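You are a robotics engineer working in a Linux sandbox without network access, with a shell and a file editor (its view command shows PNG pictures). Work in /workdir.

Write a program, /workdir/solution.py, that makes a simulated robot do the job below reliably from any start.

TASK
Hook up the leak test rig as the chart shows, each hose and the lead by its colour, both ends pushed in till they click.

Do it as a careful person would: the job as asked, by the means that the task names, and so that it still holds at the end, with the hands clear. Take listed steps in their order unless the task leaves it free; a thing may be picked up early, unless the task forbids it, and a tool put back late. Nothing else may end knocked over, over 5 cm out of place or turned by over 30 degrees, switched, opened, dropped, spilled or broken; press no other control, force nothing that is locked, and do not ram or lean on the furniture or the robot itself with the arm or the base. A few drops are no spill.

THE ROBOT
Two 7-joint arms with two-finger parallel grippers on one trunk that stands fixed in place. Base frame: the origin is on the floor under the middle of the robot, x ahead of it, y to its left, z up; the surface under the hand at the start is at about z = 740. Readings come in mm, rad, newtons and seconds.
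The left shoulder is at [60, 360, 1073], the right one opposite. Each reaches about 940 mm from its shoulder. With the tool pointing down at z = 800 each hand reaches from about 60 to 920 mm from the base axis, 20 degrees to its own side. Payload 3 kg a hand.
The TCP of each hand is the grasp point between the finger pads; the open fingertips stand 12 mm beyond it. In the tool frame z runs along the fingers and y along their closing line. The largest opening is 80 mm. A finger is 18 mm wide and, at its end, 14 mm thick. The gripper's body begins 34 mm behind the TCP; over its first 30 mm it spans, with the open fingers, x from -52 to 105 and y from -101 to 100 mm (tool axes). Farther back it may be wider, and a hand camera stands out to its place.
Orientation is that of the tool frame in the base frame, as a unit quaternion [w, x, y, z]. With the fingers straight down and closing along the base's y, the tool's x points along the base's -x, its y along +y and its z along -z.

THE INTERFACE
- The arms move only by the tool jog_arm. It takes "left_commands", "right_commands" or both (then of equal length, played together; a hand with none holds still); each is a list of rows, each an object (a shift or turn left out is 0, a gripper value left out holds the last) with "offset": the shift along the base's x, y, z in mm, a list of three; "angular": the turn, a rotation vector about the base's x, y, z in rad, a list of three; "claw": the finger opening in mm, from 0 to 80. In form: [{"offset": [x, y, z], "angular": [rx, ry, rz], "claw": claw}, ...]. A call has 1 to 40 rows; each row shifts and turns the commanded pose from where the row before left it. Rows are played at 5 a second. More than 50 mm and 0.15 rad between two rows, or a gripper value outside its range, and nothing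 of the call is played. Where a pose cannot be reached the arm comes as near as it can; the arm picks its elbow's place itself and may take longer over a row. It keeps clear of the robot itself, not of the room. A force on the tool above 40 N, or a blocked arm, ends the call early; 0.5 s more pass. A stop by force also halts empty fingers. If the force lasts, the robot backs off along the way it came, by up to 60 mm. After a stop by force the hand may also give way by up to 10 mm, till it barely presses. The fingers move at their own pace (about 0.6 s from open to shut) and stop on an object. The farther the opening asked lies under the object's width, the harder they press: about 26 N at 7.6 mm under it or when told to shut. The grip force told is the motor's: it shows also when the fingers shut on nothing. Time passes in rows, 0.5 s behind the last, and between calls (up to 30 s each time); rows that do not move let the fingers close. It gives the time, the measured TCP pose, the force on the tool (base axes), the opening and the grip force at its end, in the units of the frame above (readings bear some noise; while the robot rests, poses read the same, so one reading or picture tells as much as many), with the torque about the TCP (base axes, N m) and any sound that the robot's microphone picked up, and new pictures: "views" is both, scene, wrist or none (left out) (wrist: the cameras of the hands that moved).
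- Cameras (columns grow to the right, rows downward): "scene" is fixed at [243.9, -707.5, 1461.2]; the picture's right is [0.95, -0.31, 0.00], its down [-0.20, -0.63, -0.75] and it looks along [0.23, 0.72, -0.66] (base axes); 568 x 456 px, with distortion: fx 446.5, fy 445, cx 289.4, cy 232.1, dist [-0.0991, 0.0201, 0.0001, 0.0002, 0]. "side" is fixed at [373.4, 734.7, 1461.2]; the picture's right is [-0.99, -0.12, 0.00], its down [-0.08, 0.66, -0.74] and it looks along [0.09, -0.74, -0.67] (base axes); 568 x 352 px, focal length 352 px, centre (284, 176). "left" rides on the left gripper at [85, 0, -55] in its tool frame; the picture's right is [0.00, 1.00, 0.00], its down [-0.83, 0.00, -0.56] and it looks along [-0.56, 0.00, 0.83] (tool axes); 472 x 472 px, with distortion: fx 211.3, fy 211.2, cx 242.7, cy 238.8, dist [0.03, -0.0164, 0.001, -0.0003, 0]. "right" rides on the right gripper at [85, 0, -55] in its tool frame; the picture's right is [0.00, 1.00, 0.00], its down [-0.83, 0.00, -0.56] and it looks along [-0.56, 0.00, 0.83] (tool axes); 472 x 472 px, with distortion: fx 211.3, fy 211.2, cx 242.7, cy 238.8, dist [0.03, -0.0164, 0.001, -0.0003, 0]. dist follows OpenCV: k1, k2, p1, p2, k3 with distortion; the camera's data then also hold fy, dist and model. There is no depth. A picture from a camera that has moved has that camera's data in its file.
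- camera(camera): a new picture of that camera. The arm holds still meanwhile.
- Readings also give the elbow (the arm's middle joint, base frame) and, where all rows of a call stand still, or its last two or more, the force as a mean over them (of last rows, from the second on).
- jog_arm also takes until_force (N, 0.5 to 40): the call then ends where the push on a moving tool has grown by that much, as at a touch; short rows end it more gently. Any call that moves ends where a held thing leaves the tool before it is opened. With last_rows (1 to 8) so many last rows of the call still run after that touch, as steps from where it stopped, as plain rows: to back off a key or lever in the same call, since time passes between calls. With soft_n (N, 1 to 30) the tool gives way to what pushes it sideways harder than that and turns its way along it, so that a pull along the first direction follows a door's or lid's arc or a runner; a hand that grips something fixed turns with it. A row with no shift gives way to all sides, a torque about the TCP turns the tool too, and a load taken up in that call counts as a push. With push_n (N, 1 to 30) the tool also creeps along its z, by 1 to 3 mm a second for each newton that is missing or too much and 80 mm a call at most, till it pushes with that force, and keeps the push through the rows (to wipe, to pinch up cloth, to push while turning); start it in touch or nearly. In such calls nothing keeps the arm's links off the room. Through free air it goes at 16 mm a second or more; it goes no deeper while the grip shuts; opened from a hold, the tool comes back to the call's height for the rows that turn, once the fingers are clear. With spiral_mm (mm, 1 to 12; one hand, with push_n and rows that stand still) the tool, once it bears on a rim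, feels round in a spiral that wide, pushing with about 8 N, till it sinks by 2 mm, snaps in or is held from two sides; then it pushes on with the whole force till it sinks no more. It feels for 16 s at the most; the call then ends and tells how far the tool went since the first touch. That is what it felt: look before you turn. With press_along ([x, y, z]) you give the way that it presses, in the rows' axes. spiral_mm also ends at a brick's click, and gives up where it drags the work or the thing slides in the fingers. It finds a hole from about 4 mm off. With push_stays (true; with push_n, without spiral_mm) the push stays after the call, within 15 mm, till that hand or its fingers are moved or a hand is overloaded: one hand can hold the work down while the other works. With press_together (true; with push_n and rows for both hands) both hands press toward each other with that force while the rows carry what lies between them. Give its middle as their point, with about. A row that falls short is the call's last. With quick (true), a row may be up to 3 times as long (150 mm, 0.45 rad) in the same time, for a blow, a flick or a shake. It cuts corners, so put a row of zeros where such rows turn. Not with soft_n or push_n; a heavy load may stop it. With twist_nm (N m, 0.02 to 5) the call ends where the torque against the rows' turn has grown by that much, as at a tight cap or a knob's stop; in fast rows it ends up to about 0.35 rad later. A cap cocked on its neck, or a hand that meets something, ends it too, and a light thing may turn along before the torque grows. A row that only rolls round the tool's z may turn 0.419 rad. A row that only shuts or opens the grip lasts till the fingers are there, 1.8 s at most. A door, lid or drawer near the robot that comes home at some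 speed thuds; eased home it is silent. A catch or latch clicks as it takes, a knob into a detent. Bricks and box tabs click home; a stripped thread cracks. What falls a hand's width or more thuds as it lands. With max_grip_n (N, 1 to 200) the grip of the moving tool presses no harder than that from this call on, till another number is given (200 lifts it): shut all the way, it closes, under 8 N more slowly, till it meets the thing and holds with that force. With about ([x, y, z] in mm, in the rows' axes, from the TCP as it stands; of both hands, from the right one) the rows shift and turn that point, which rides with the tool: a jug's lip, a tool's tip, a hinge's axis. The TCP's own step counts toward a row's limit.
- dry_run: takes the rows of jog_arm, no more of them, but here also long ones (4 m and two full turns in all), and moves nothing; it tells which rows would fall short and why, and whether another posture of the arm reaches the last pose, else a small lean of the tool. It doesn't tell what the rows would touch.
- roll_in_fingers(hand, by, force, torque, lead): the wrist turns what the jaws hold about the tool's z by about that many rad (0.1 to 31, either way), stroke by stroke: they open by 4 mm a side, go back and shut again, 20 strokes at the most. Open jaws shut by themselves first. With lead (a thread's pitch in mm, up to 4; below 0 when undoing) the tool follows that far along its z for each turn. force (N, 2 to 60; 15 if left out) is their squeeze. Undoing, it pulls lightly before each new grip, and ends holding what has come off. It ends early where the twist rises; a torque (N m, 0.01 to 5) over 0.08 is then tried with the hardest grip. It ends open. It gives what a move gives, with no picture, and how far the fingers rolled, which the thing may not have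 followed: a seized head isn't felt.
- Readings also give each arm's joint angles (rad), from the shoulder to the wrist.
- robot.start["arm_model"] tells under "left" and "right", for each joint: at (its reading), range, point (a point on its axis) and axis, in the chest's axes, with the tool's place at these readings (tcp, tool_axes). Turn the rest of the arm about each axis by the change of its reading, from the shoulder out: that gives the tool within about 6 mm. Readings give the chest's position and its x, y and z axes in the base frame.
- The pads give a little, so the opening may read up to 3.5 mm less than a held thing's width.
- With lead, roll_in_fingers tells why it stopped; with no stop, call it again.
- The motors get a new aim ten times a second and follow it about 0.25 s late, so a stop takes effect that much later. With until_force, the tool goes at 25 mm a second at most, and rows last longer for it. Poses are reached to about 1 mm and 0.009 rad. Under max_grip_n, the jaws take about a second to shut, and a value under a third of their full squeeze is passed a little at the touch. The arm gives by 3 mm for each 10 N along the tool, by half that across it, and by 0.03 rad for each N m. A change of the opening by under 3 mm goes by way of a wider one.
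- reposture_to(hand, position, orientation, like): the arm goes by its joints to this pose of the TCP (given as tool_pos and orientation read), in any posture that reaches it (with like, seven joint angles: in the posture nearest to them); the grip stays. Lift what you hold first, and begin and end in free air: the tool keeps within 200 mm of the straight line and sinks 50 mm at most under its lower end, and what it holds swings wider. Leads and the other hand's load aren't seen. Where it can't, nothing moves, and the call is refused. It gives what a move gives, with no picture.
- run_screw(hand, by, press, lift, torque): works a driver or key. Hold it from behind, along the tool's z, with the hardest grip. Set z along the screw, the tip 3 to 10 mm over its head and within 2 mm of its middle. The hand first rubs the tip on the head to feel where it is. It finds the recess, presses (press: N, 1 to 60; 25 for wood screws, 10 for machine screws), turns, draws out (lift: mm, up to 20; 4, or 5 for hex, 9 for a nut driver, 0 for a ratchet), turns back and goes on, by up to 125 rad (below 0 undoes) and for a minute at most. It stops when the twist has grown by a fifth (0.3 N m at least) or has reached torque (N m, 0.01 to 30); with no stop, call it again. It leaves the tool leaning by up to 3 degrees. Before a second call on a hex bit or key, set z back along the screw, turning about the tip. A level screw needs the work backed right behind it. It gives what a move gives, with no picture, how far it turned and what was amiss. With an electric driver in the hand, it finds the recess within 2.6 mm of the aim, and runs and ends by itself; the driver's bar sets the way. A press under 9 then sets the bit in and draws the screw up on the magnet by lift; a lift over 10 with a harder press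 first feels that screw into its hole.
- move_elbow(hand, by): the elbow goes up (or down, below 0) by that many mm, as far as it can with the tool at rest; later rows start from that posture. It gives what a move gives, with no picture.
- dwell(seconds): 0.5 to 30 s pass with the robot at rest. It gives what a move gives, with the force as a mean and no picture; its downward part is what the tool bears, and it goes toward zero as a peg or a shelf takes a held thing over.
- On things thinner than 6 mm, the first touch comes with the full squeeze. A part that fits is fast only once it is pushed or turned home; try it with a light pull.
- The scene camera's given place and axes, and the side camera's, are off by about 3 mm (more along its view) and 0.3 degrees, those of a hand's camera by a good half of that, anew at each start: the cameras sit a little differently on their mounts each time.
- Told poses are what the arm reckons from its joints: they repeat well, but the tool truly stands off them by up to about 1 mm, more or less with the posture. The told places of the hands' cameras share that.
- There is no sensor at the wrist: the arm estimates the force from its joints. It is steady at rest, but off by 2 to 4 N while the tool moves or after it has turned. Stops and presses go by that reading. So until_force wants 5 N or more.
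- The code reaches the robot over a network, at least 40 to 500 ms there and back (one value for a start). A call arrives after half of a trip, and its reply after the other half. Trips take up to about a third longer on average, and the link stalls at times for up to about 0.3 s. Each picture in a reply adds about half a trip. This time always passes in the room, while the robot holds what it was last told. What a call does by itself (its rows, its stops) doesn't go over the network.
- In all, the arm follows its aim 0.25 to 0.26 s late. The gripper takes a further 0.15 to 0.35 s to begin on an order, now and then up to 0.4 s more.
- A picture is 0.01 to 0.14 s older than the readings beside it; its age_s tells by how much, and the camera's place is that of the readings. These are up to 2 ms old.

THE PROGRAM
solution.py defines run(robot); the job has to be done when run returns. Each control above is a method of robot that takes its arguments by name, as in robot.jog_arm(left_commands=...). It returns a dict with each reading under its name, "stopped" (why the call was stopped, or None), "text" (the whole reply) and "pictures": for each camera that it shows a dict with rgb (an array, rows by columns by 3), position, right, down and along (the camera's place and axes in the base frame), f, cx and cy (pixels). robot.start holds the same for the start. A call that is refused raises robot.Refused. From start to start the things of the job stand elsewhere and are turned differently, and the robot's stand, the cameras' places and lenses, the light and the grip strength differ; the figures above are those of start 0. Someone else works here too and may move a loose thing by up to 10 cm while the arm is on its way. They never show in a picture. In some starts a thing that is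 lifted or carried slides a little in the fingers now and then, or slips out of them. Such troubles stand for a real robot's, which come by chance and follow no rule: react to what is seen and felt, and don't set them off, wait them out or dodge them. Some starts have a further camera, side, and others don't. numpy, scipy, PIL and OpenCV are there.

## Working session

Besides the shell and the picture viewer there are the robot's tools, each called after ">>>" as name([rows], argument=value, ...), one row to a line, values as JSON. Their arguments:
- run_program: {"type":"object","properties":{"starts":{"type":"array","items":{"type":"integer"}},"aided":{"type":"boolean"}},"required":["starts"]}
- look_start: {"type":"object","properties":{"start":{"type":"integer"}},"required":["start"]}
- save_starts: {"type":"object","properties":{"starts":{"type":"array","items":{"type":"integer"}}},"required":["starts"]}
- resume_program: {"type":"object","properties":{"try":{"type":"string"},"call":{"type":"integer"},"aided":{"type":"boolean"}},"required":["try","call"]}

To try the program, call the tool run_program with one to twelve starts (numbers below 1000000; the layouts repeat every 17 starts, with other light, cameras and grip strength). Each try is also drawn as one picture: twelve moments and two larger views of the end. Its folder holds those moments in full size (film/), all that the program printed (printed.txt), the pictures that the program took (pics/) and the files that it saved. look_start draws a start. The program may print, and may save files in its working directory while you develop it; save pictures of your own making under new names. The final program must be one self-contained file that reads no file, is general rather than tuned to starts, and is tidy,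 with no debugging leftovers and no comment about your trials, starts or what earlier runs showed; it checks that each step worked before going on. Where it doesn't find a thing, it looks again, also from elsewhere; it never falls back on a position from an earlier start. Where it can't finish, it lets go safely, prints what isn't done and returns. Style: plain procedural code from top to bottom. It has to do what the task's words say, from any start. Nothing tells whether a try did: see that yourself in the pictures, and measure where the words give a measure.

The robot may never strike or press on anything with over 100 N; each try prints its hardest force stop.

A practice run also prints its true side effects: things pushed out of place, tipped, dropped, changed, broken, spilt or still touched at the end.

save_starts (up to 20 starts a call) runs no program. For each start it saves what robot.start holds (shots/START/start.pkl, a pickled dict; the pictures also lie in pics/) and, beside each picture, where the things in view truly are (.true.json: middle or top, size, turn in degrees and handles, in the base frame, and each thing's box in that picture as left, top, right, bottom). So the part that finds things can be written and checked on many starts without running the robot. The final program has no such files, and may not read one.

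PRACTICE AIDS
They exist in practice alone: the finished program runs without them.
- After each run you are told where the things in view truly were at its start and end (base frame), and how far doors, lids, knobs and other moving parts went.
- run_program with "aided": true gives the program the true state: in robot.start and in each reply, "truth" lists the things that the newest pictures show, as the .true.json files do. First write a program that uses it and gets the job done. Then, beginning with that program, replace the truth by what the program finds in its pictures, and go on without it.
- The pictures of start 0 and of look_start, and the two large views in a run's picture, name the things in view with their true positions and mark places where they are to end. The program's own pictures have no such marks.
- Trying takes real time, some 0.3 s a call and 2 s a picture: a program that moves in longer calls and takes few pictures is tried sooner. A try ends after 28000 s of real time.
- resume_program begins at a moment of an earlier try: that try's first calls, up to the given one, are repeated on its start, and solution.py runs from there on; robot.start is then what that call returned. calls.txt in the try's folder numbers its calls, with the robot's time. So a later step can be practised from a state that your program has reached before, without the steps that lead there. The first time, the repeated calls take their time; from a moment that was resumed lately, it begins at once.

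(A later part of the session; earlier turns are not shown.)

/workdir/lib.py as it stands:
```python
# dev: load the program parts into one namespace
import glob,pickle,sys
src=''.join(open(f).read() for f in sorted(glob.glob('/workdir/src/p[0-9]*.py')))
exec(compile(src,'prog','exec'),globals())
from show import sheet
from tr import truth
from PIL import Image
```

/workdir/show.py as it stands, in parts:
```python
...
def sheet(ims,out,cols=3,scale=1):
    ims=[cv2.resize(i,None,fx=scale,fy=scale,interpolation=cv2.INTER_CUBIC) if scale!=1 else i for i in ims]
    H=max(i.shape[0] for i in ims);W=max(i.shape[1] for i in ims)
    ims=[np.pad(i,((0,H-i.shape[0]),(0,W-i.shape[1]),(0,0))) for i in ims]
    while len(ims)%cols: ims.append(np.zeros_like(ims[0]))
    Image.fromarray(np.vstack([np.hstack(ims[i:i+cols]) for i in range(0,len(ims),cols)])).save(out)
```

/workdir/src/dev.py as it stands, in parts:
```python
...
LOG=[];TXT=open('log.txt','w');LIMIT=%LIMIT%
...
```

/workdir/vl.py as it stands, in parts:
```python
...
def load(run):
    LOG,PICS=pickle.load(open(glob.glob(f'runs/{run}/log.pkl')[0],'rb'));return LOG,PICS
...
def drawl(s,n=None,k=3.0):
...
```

View /workdir/v/b.png

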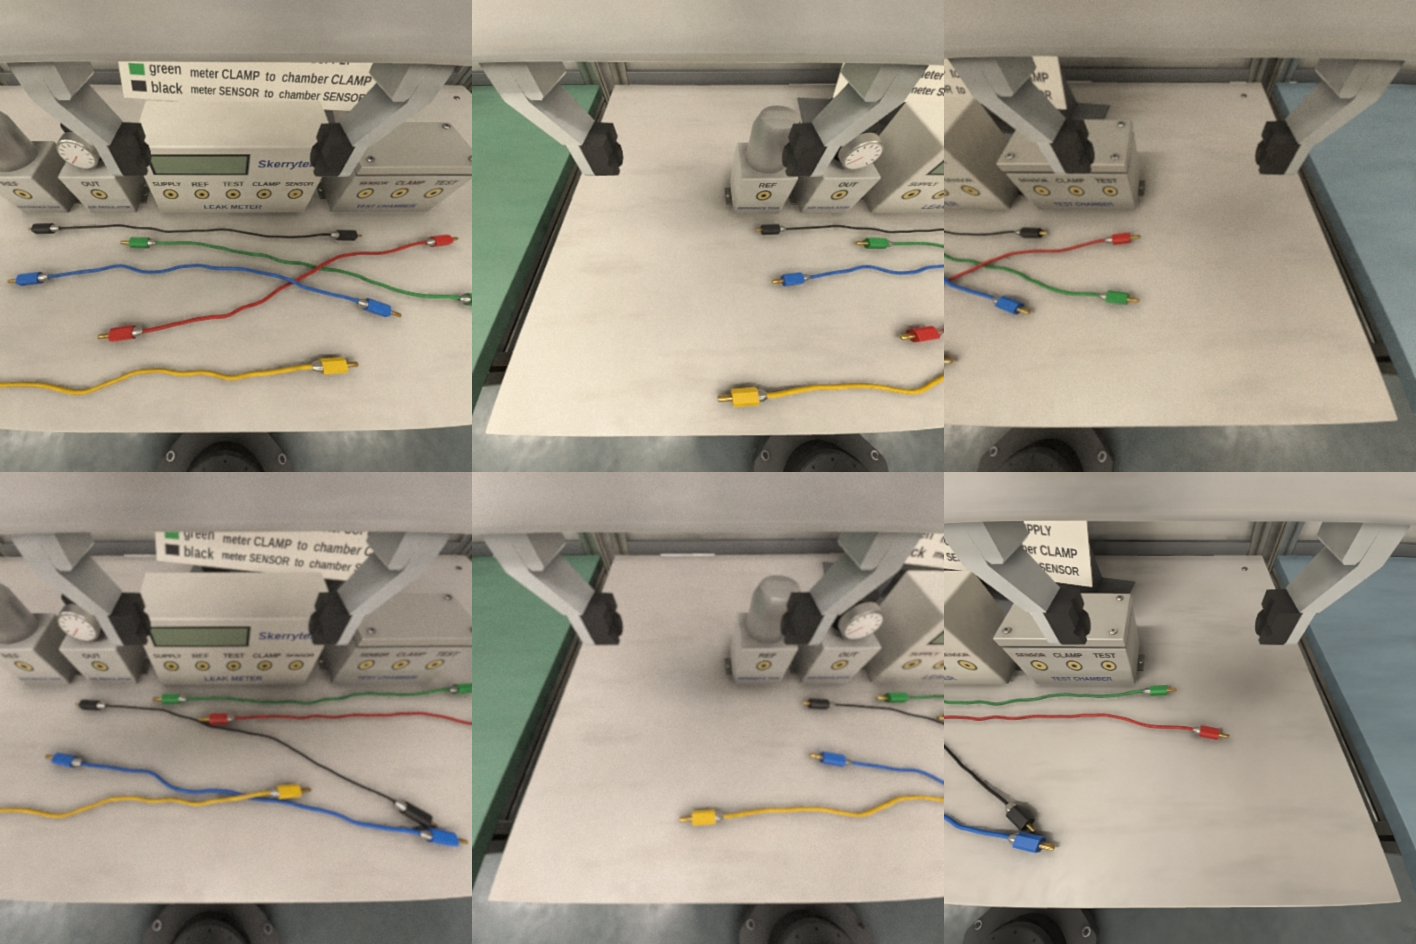

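```bash
cd /workdir && cat > vm.py <<'E'
# python vm.py RUN:a:b ... state diagrams from several runs
from vl import *
ims=[]
for arg in sys.argv[1:]:
    r,a,b=arg.split(':');LOG,_=load(r);txt=open(glob.glob(f'runs/{r}/log.txt')[0]).read().split('\n#')
    ims+=[drawl(s,f'{r[-2:]}/{n}'+('!' if n<len(txt) and '!! Look' in txt[n] else '')) for n,s in enumerate(LOG) if int(a)<=n<=int(b)]
sheet(ims,'v/a.png',4,.9)
E
python vm.py 015_start53:22:33 015_start59:16:23 015_start57:22:45
```

```text
(no output)
```

View /workdir/v/a.png

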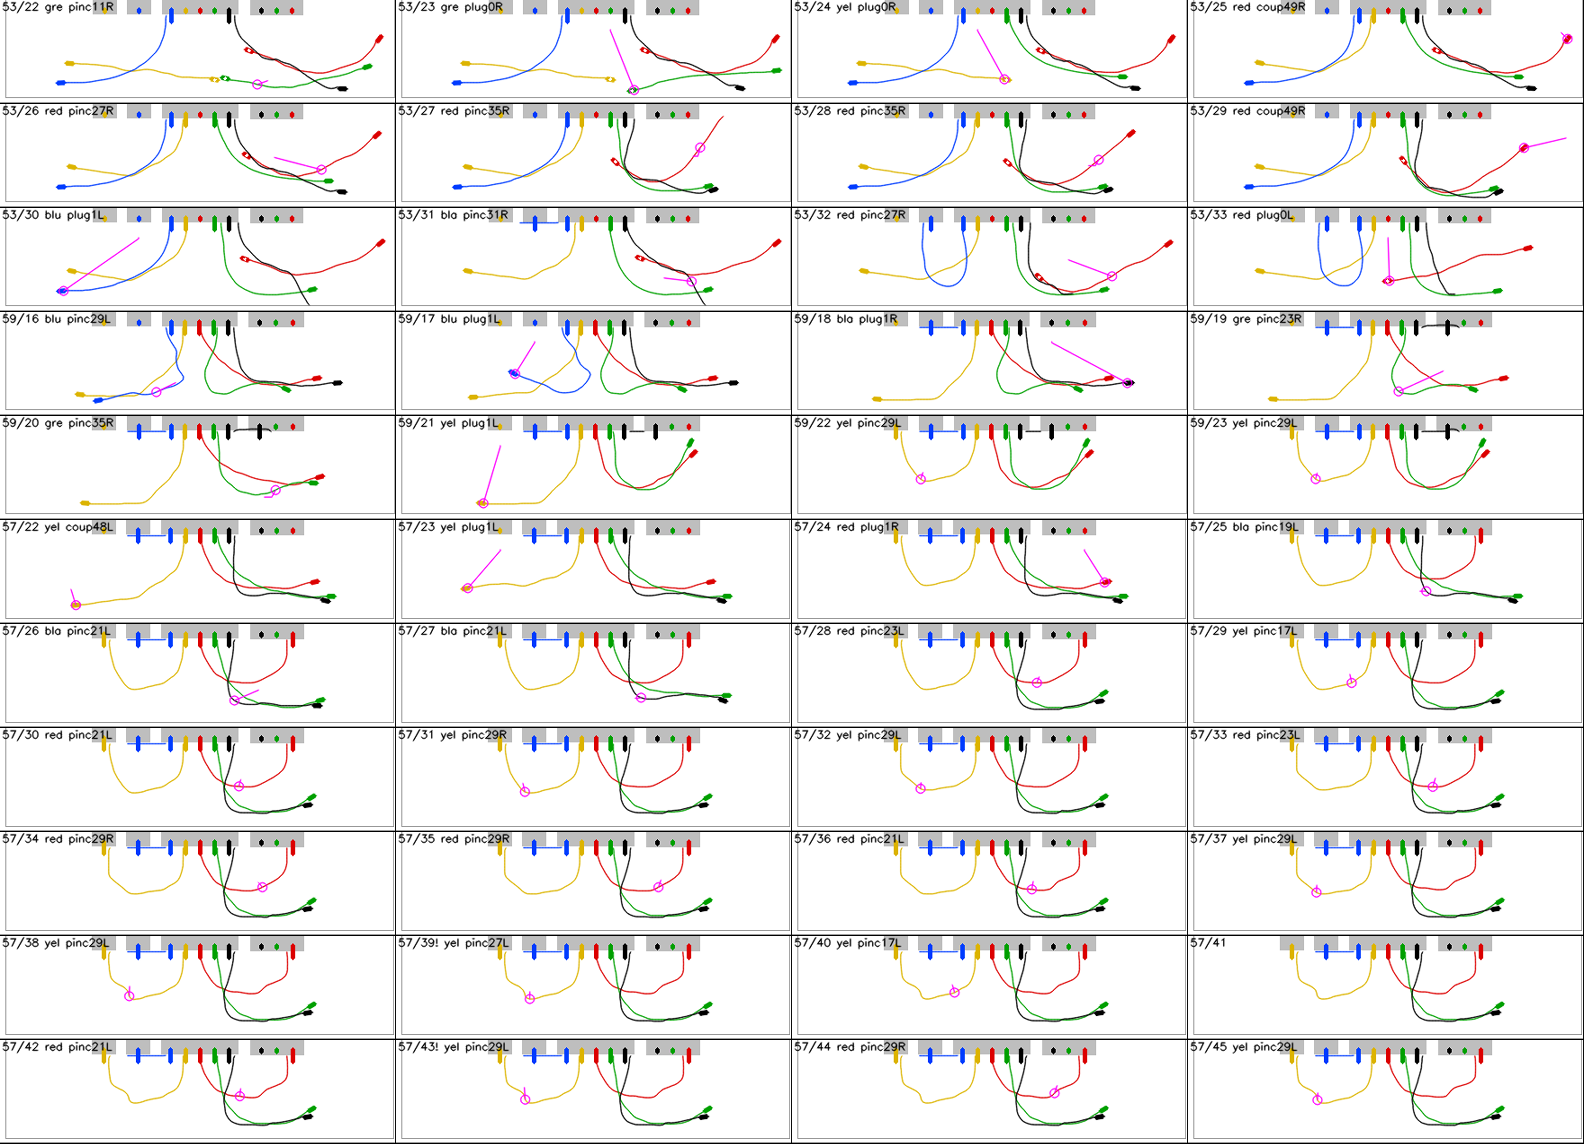

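```bash
cd /workdir && ls && wc -l src/*.py
```

```text
base.py
build.py
cam.py
e1.py
e2.py
e3.py
e4.py
e5.py
e6.py
e7.py
kin.py
lib.py
map1.py
mont.py
pics
ports.py
probe1.py
probe2.py
runs
shots
show.py
solution.py
src
src_v1
start0
t1.py
t10.py
t11.py
t12.py
t13.py
t14.py
t15.py
t16.py
t17.py
t18.py
t19.py
t2.py
t20.py
t21.py
t22.py
t23.py
t24.py
t3.py
t4.py
t5.py
t6.py
t7.py
t8.py
t9.py
tr.py
u.py
v
v.py
vl.py
vm.py
vp.py
vr.py
   47 src/dev.py
   19 src/dev_collect.py
  177 src/p1_geometry.py
  258 src/p2_arms.py
  130 src/p3_rig.py
  185 src/p4_hoses.py
  389 src/p5_plan.py
  192 src/p6_act.py
 1397 total
```

```bash
cd /workdir && cat src/p1_geometry.py src/p2_*.py
```

```text
"""Hook up the leak test rig as its chart shows.

The hand cameras find the ports and read the chart. The hoses are drawn apart to
their own sides, and then each end is picked up and pushed in till it clicks.

Lengths are in mm, angles in degrees. All work is done in the rig's frame: x into
the devices and zero at their fronts, y to the left along the row of ports and zero
at its middle, z up from the bench. A pose is (x, y, z, heading, lean): the hand's
camera lies toward the heading, and the fingers lean toward it.
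"""
from collections import Counter
from itertools import chain as join, groupby, product
from types import SimpleNamespace

import cv2
import numpy as np
from scipy import ndimage
from scipy.sparse import coo_matrix
from scipy.sparse.csgraph import dijkstra
from scipy.spatial.transform import Rotation

HANDS = ("left", "right")
SIDE = {"left": 1, "right": -1}
COLOURS = ("yellow", "red", "blue", "green", "black")
HUES = np.array([(0.32, 0.16, -0.48), (0.41, -0.19, -0.21), (-0.36, -0.06, 0.42), (-0.19, 0.26, -0.07)])

BENCH_HEIGHT = 740.0    # in the base frame, roughly
PORTS = 10
PORT_HEIGHT = 50.0
RADIUS = 7.5            # of a coupling's body
BODY = 28.0             # length of a coupling's body
FERRULE = 10.0
PIN = {"yellow": 16.0, "red": 16.0, "blue": 16.0, "green": 16.0, "black": 11.0}
HOSE = 440.0            # length between the ferrules
GRIP_BACK = 7.0         # of the TCP behind the middle of a coupling's body
STAND_OFF = -52.0       # x of the TCP from where a coupling is aimed at its port
CARRY = 95.0            # height of the TCP on the way to a port
HIGH = 240.0            # height from which the hands look and change their posture
CELL = 2.0              # of the bench map
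LINK = 10.0             # between the points of a hose's line
RODS = 12               # in the chain that stands for a hose when a move is weighed
LEAST_EASE = 0.045      # rad that a posture must keep from trouble
SURE = 0.55             # the least score of a coupling in a picture


class Trouble(Exception):
    """A step did not work as planned."""


# ---------------------------------------------------------------- geometry

def unit(heading):
    """The level direction of a heading."""
    angle = np.radians(heading)
    return np.stack([np.cos(angle), np.sin(angle)], -1)


def heading_of(vector):
    return np.degrees(np.arctan2(vector[..., 1], vector[..., 0]))


def wrap(angle):
    return (angle + 180) % 360 - 180


def tool_axes(poses):
    """The tool's axes, as matrix columns, for one pose or for an array of them."""
    poses = np.asarray(poses, float)
    heading, lean = np.radians(poses[..., 3]), np.radians(poses[..., 4])
    c, s, cl, sl = np.cos(heading), np.sin(heading), np.cos(lean), np.sin(lean)
    return np.stack([np.stack([c * cl, s * cl, sl], -1),
                     np.stack([s, -c, 0 * c], -1),
                     np.stack([c * sl, s * sl, -cl], -1)], -1)


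def between(waypoints, step, turn):
    """Poses along the waypoints, at most step mm and turn degrees apart, without the first."""
    waypoints = np.asarray(waypoints, float)
    poses = []
    for start, end in zip(waypoints, waypoints[1:]):
        change = end - start
        count = max(1, int(np.ceil(max(np.linalg.norm(change[:3]) / step, np.hypot(*change[3:]) / turn))))
        poses += [start + change * k / count for k in range(1, count + 1)]
    return np.array(poses)


def grid(*ranges):
    return np.stack(np.meshgrid(*ranges, indexing="ij"), -1)


# ---------------------------------------------------------------- pictures

def take_picture(job, hand):
    """A picture from a hand's camera, with the camera's place in the rig's frame."""
    data = job.robot.camera(camera=hand)["pictures"][hand]
    return SimpleNamespace(
        rgb=np.asarray(data["rgb"], np.float32),
        place=(np.asarray(data["position"]) - job.origin) @ job.axes,
        axes=np.array([data["right"], data["down"], data["along"]]) @ job.axes,
        focal=np.array([data["f"], data.get("fy", data["f"])]),
        centre=np.array([data["cx"], data["cy"]]),
        dist=np.asarray(data.get("dist", np.zeros(5)), float),
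        tool=measured_pose(job, hand), gap=job.reading[hand + "_finger_gap"])


def project(picture, points):
    """The pixels at which points show; far outside the picture for those out of view."""
    local = (np.asarray(points, float) - picture.place) @ picture.axes.T
    depth = np.maximum(local[..., 2], 1e-3)
    x, y = local[..., 0] / depth, local[..., 1] / depth
    k1, k2, p1, p2, k3 = picture.dist
    r2 = np.minimum(x * x + y * y, 3.0)
    gain = 1 + r2 * (k1 + r2 * (k2 + r2 * k3))
    bent = np.stack([x * gain + 2 * p1 * x * y + p2 * (r2 + 2 * x * x),
                     y * gain + p1 * (r2 + 2 * y * y) + 2 * p2 * x * y], -1)
    return np.clip(bent * picture.focal + picture.centre, -3000, 3000)


def sample(image, pixels):
    """The image's values at an array of pixels; zero outside it."""
    flat = pixels.reshape(-1, 2).astype(np.float32)
    count = len(flat)
    flat = np.vstack([flat, np.zeros((-count % 1000, 2), np.float32)]).reshape(-1, 1000, 2)
    values = cv2.remap(image, flat, None, cv2.INTER_LINEAR, borderMode=cv2.BORDER_CONSTANT)
    return values.reshape(-1, *image.shape[2:])[:count].reshape(*pixels.shape[:-1], *image.shape[2:])


def box_points(xs, ys, zs, spacing):
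    """Points along the edges of a box."""
    lines = [np.linspace(low, high, int(np.ceil(abs(high - low) / spacing)) + 1) for low, high in (xs, ys, zs)]
    edges = grid(lines[0], ys, zs), grid(xs, lines[1], zs), grid(xs, ys, lines[2])
    return np.unique(np.vstack([edge.reshape(-1, 3) for edge in edges]), axis=0)


def open_view(picture):
    """1 where the picture shows the room, 0 where the hand itself is in the way."""
    view = np.ones(picture.rgb.shape[:2], np.float32)
    parts = [box_points((-30, 30), (-101, 101), (-34, -45), 10)]
    for sign in (1, -1):
        inner = picture.gap / 2 - 1.5
        parts.append(box_points((-11, 11), (sign * inner, sign * (inner + 17)), (14, -9), 10))
        parts.append(np.vstack([parts[-1][parts[-1][:, 2] < -8],
                                box_points((-13, 13), (sign * (inner + 2), sign * (inner + 31)), (-28, -40), 10)]))
    tcp, axes = picture.tool
    for part in parts:
        hull = cv2.convexHull(project(picture, tcp + part @ axes.T).round().astype(np.int32))
        cv2.fillConvexPoly(view, hull, 0)
    view[:2], view[-2:], view[:, :2], view[:, -2:] = 0, 0, 0, 0
    return cv2.erode(view, np.ones((5, 5)))


def find_tints(picture, window):
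    """How much each pixel has of each hose colour, against its surroundings, and last whether it is in view."""
    view, rgb = open_view(picture), picture.rgb + 1
    balanced = rgb / np.median((rgb / rgb.mean(2, keepdims=True))[view > 0], 0)
    ratio = balanced / (cv2.medianBlur(np.minimum(balanced.mean(2), 255).astype(np.uint8), window)[..., None] + 1.0)
    level = ratio.mean(2, keepdims=True)
    chroma = ratio - level
    size, full = np.linalg.norm(chroma, axis=2, keepdims=True) + 1e-6, np.linalg.norm(HUES, axis=1)
    likeness = chroma @ HUES.T / size / full
    coloured = size / full * np.clip((likeness - 0.85) / 0.08, 0, 1)
    black = (0.8 - level) / 0.45 * np.clip((0.3 - size / level) / 0.12, 0, 1)
    tints = np.clip(np.dstack([coloured, black, np.ones_like(level)]), 0, 1)
    picture.tints = (tints * view[..., None]).astype(np.float32)
    return picture


def tints_at(picture, points, channels):
    return sample(np.ascontiguousarray(picture.tints[..., channels]), project(picture, points))


def peaks(score, spacing, least):
    """Indices of the local maxima of a map that exceed least, best first."""
    found = np.argwhere((score == ndimage.maximum_filter(score, spacing)) & (score > least))
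    return found[np.argsort(-score[tuple(found.T)])]


# ---------------------------------------------------------------- arms

def measured_pose(job, hand):
    """The TCP and the tool's axes as last read."""
    w, x, y, z = job.reading[hand + "_orientation"]
    tcp = (np.asarray(job.reading[hand + "_tool_pos"]) - job.origin) @ job.axes
    return tcp, job.axes.T @ Rotation.from_quat([x, y, z, w]).as_matrix()


def pose_of(tcp, axes, near=0.0):
    """The pose of a TCP and tool axes, with its heading within half a turn of near."""
    heading = heading_of(np.array([-axes[1, 1], axes[0, 1]]))
    return np.array([*tcp, near + wrap(heading - near), np.degrees(np.arctan2(axes[2, 0], -axes[2, 2]))])


def where(job, hand, near=0.0):
    return pose_of(*measured_pose(job, hand), near)


def arm_chain(job, hand, angles):
    """For rows of joint angles: the TCPs, tool axes, Jacobians and joint places."""
    model = job.robot.start["arm_model"][hand]
    chest = job.axes.T @ np.array(job.reading["chest axes"]).T
    turn = np.tile(chest, (len(angles), 1, 1))
    shift = np.tile((np.array(job.reading["chest position"]) - job.origin) @ job.axes, (len(angles), 1))
    axes, places = [], []
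    for axis, point, change in zip(np.array(model["axis"]), np.array(model["point"]), (angles - model["at"]).T):
        axes.append(turn @ axis)
        places.append(turn @ point + shift)
        turn = turn @ Rotation.from_rotvec(change[:, None] * axis).as_matrix()
        shift = places[-1] - turn @ point
    tcp = turn @ model["tcp"] + shift
    axes, places = np.stack(axes, 1), np.stack(places, 1)
    jacobian = np.concatenate([np.cross(axes, tcp[:, None] - places) / 1000, axes], 2).transpose(0, 2, 1)
    return tcp, turn @ np.array(model["tool_axes"]).T, jacobian, places


def step_to(job, hand, angles, pose):
    """The least change of the joints that brings the tool to a near pose, as the arm makes it."""
    low, high = np.array(job.robot.start["arm_model"][hand]["range"]).T
    tcp, axes, jacobian, _ = arm_chain(job, hand, angles)
    twist = Rotation.from_matrix(tool_axes(pose) @ axes.transpose(0, 2, 1)).as_rotvec()
    error = np.concatenate([(pose[:3] - tcp) / 1000, twist], 1)[..., None]
    change, at_end = np.zeros_like(angles), np.zeros(angles.shape, bool)
    for _ in range(2):
        across = jacobian.transpose(0, 2, 1) * ~at_end[..., None]
        left = error - jacobian @ change[..., None]
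        change = change + (across @ np.linalg.solve(jacobian @ across + 1e-4 * np.eye(6), left))[..., 0]
        change = change / np.maximum(np.abs(change).max(1, keepdims=True) / 0.7, 1)
        at_end = (angles + change < low) | (angles + change > high)
        change = np.clip(angles + change, low, high) - angles
    return angles + change


def postures_at(job, hand, pose):
    """Joint angles that reach a pose, found from beginnings all over the joints' ranges."""
    low, high = np.array(job.robot.start["arm_model"][hand]["range"]).T
    angles = job.random.uniform(low, high, (400, 7))
    angles[:, 3] = 2.3
    for _ in range(14):
        before, angles = angles, step_to(job, hand, angles, pose)
    angles = angles[(np.abs(angles - before).max(1) < 0.005) & (np.minimum(angles - low, high - angles).min(1) > 0.05)]
    return angles[np.unique(np.round(angles / 0.15), axis=0, return_index=True)[1]]


def ease_of(job, hand, angles):
    """How far postures are from trouble, in rad."""
    low, high = np.array(job.robot.start["arm_model"][hand]["range"]).T
    tcp, axes, jacobian, places = arm_chain(job, hand, angles)
    shoulder, elbow, wrist = places[:, 0], places[:, 3], places[:, 4]
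    forearm = np.stack([elbow, (elbow + wrist) / 2, wrist], 1)
    corners = tcp[:, None] + np.array([(0, 100, -60), (0, -100, -60), (110, 0, -70)]) @ axes.transpose(0, 2, 1)
    folded = 2.84 + 0.15 * (np.abs(angles[:, 4]) < 0.6)
    return np.min([np.minimum(angles - low, high - angles).min(1) + 0.06,                # a joint's end
                   angles[:, 3] - 0.65,                                                  # arm stretched
                   2 * (folded - angles[:, 3]),                                          # forearm at the shoulder
                   (np.linalg.norm((corners - shoulder[:, None])[..., :2], axis=2).min(1) - 125) / 200,
                   4 * np.linalg.svd(jacobian, compute_uv=False)[:, -1] - 0.1,           # singular posture
                   (elbow[:, 2] - shoulder[:, 2] - 30) / 300,                            # elbow low
                   (SIDE[hand] * (elbow[:, 1] - shoulder[:, 1]) + 300) / 300,            # elbow at the other arm
                   (distance_to_rig(job, forearm).min(1) - 75) / 100], 0)


def follow(job, hand, angles, waypoints):
    """Where each posture ends when the tool follows waypoints, and its least ease on the way; below 0 if it fails."""
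    angles, ease = angles.copy(), ease_of(job, hand, angles)
    for pose in between(waypoints, 25, 7):
        alive = ease > LEAST_EASE
        if not alive.any():
            break
        after = step_to(job, hand, step_to(job, hand, angles[alive], pose), pose)
        tcp, axes, _, _ = arm_chain(job, hand, after)
        missed = np.linalg.norm(tcp - pose[:3], axis=1) + 100 * np.abs(axes - tool_axes(pose)).max((1, 2)) > 2
        rushed = np.abs(after - angles[alive]).max(1) > 0.45
        angles[alive], ease[alive] = after, np.minimum(ease[alive], ease_of(job, hand, after)) * ~(missed | rushed)
    return angles, np.where(ease > LEAST_EASE, np.minimum(ease, 0.4), -1)


def oddness(job, hand, angles):
    """A small charge for postures far from the one that the arm began in, and a large one near those that failed."""
    charge = 0.05 * np.linalg.norm(angles - job.robot.start["arm_model"][hand]["at"], axis=-1)
    return charge + sum(0.3 * np.exp(-2 * ((angles - failed) ** 2).sum(-1)) for failed in job.failed[hand])


def ways_up(job, pose):
    """Ways from a pose to a height at which the arm may change its posture, the plainest first."""
    x, y, z, heading, lean = pose
    over = np.clip(x, -100, -70)
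    if z > PORT_HEIGHT:
        rise = [pose + (-16, 0, 50, 0, 0)]
    elif x > -120:
        rise = [at_height(pose, 80 if x < -90 else 140), at_height(pose, 175)]
    else:
        rise = [at_height(pose, 40), at_height(pose, 80) + (0.3 * (over - x), 0, 0, 0, 0)]
    away = (heading / 2, 33) if abs(heading) < 125 else (heading, -28)
    tops = [[(over, y, HIGH - 10, heading, lean / 4)], [(over, y, HIGH - 20, *away)]]
    for aside, turn in product((0, 130, -130), ((0, 50), (60, 15), (-60, 15))):
        tops.append([(-25, y + aside, height, *turn) for height in (HIGH - 25, HIGH + 10)])
    ways = (np.array([*rise, *top]) for top in tops if abs(top[0][3] - heading) < 130)
    return (way for way in ways if hand_room(job, between(way, 20, 10)).min() > min(5, hand_room(job, pose) - 1))


def best_ways_up(job, hand, angles, pose):
    """For each posture at a pose: the first way up that it can follow, its posture at the top, and its ease."""
    ways, tops, ease = [None] * len(angles), angles.copy(), np.full(len(angles), -1.0)
    for way in ways_up(job, pose):
        left = np.flatnonzero(ease < 0.1)
        if len(left) <= len(angles) / 3:
            break
        for number, top, value in zip(left, *follow(job, hand, angles[left], [pose, *way])):
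            if value > ease[number]:
                ways[number], tops[number], ease[number] = way, top, value
    return ways, tops, ease


def plan_arm(job, hand, path):
    """How an arm does best to follow a path: its first posture, and its ways down and up. None if it cannot."""
    first = postures_at(job, hand, path[0])
    last, ease = follow(job, hand, first, path)
    first, last, ease = first[ease > 0], last[ease > 0], ease[ease > 0]
    if not len(first):
        return None
    downs, tops, down_ease = best_ways_up(job, hand, first, path[0])
    ups, _, up_ease = best_ways_up(job, hand, last, path[-1])
    ease = np.min([down_ease, ease, up_ease], 0)
    merit = np.where(ease > 0, ease - oddness(job, hand, tops), -np.inf)
    best = merit.argmax()
    if ease[best] <= 0:
        return None
    return SimpleNamespace(hand=hand, angles=tops[best], down=downs[best][::-1], up=ups[best], merit=merit[best])


def choose_arm(job, path):
    """The plan of the arm that follows a path best, or None if neither can."""
    middle = np.mean(path, 0)[1] + job.origin[1]
    arms = [plan_arm(job, hand, path) for hand in HANDS if out_of_reach(job, hand, path).max() < 40]
    return max(filter(None, arms), key=lambda arm: arm.merit + SIDE[arm.hand] * middle / 1500, default=None)


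def wrists_of(poses):
    return np.asarray(poses)[..., :3] - 210 * tool_axes(poses)[..., 2]


def out_of_reach(job, hand, poses, margin=0.0):
    """Roughly by how much poses are too near to a shoulder or too far from it."""
    shoulder = arm_chain(job, hand, np.array([job.robot.start["arm_model"][hand]["at"]]))[3][0, 0]
    distance = np.linalg.norm(wrists_of(poses) - shoulder, axis=-1)
    return np.maximum(np.maximum(230 + margin - distance, distance - 735 + margin), 0)


def rows_through(job, hand, waypoints, step, turn):
    """The poses from a hand's present aim through waypoints, and the jog rows between them."""
    tcp, axes = job.aim[hand]
    poses = between([pose_of(tcp, axes, waypoints[0][3]), *waypoints], step, turn)
    rows = []
    for pose in poses:
        twist = Rotation.from_matrix(tool_axes(pose) @ axes.T).as_rotvec()
        rows.append({"offset": (job.axes @ (pose[:3] - tcp)).tolist(), "angular": (job.axes @ twist).tolist()})
        tcp, axes = pose[:3], tool_axes(pose)
    return poses, rows


def jog(job, hand, rows, **options):
    """Play rows with one hand. Gives the reason if they were stopped."""
    job.reading = job.robot.jog_arm(**{hand + "_commands": rows}, **options)
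    job.heard += " " + str(job.reading.get("heard", ""))
    if job.reading["stopped"] or "push_n" in options:
        job.aim[hand] = measured_pose(job, hand)
    return job.reading["stopped"]


def move(job, hand, *waypoints, step=40.0, turn=7.5, claw=None, **options):
    """Move a hand through waypoints. Gives the reason if it was stopped on the way."""
    poses, rows = rows_through(job, hand, waypoints, step, turn)
    if claw is not None:
        rows[0]["claw"] = float(claw)
    for begin in range(0, len(rows), 40):
        stopped = jog(job, hand, rows[begin:begin + 40], **options)
        if stopped:
            return stopped
        goal = poses[begin:begin + 40][-1]
        if np.abs(where(job, hand, goal[3]) - goal).max() > 5:
            job.aim[hand] = measured_pose(job, hand)
            return "it fell short"
        job.aim[hand] = goal[:3], tool_axes(goal)
    return None


def travel(job, hand, *waypoints, **options):
    """Move a hand through free air, and check that it arrived."""
    stopped = move(job, hand, *waypoints, **options)
    if stopped:
        raise Trouble(f"the {hand} hand did not get where it should ({stopped})")


def set_fingers(job, hand, gap):
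    """Open or shut the fingers. Gives their gap."""
    jog(job, hand, [{"claw": float(gap)}])
    return job.reading[hand + "_finger_gap"]


def check_reach(job, hand, waypoints):
    """Ask the robot whether a hand can follow waypoints from where it is."""
    rows = rows_through(job, hand, waypoints, 150, 30)[1]
    text = job.robot.dry_run(**{hand + "_commands": rows[:40]})["text"]
    if "would fall short" in text:
        raise Trouble(text)


def take_posture(job, hand, pose, angles=None):
    """Bring an empty hand by its joints to a pose high above the bench."""
    if angles is None:
        angles = postures_at(job, hand, pose)
        angles = angles[np.argmax(np.minimum(ease_of(job, hand, angles), 0.3) - oddness(job, hand, angles))]
    x, y, z, w = Rotation.from_matrix(job.axes @ tool_axes(pose)).as_quat()
    try:
        job.reading = job.robot.reposture_to(hand=hand, position=(job.origin + job.axes @ pose[:3]).tolist(),
                                             orientation=[w, x, y, z], like=angles.tolist())
    except job.robot.Refused as refusal:
        raise Trouble(str(refusal)) from refusal
    job.aim[hand] = measured_pose(job, hand)
    if job.reading["stopped"] or np.linalg.norm(job.aim[hand][0] - pose[:3]) > 10:
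        raise Trouble(f"the {hand} arm did not take its posture ({job.reading['stopped']})")


def distance_to_rig(job, points, plugs=()):
    """How far points are from the devices, the chart, the plugged couplings and those to come; below 0 inside."""
    plugs = [((-BODY - FERRULE - 18, y - 10, PORT_HEIGHT - 20), (0, y + 10, PORT_HEIGHT + 9))
             for y in job.ports[sorted({*job.plugged, *plugs}), 1]]
    distance = np.full(points.shape[:-1], 1000, np.float32)
    points = np.ascontiguousarray(np.moveaxis(points, -1, 0), np.float32)
    for low, high in job.boxes + plugs:
        beyond = [np.maximum(low[k] - points[k], points[k] - high[k]) for k in range(3)]
        outside = np.sqrt(sum(np.maximum(part, 0) ** 2 for part in beyond))
        distance = np.minimum(distance, outside + np.minimum(np.maximum.reduce(beyond), 0))
    return distance
```

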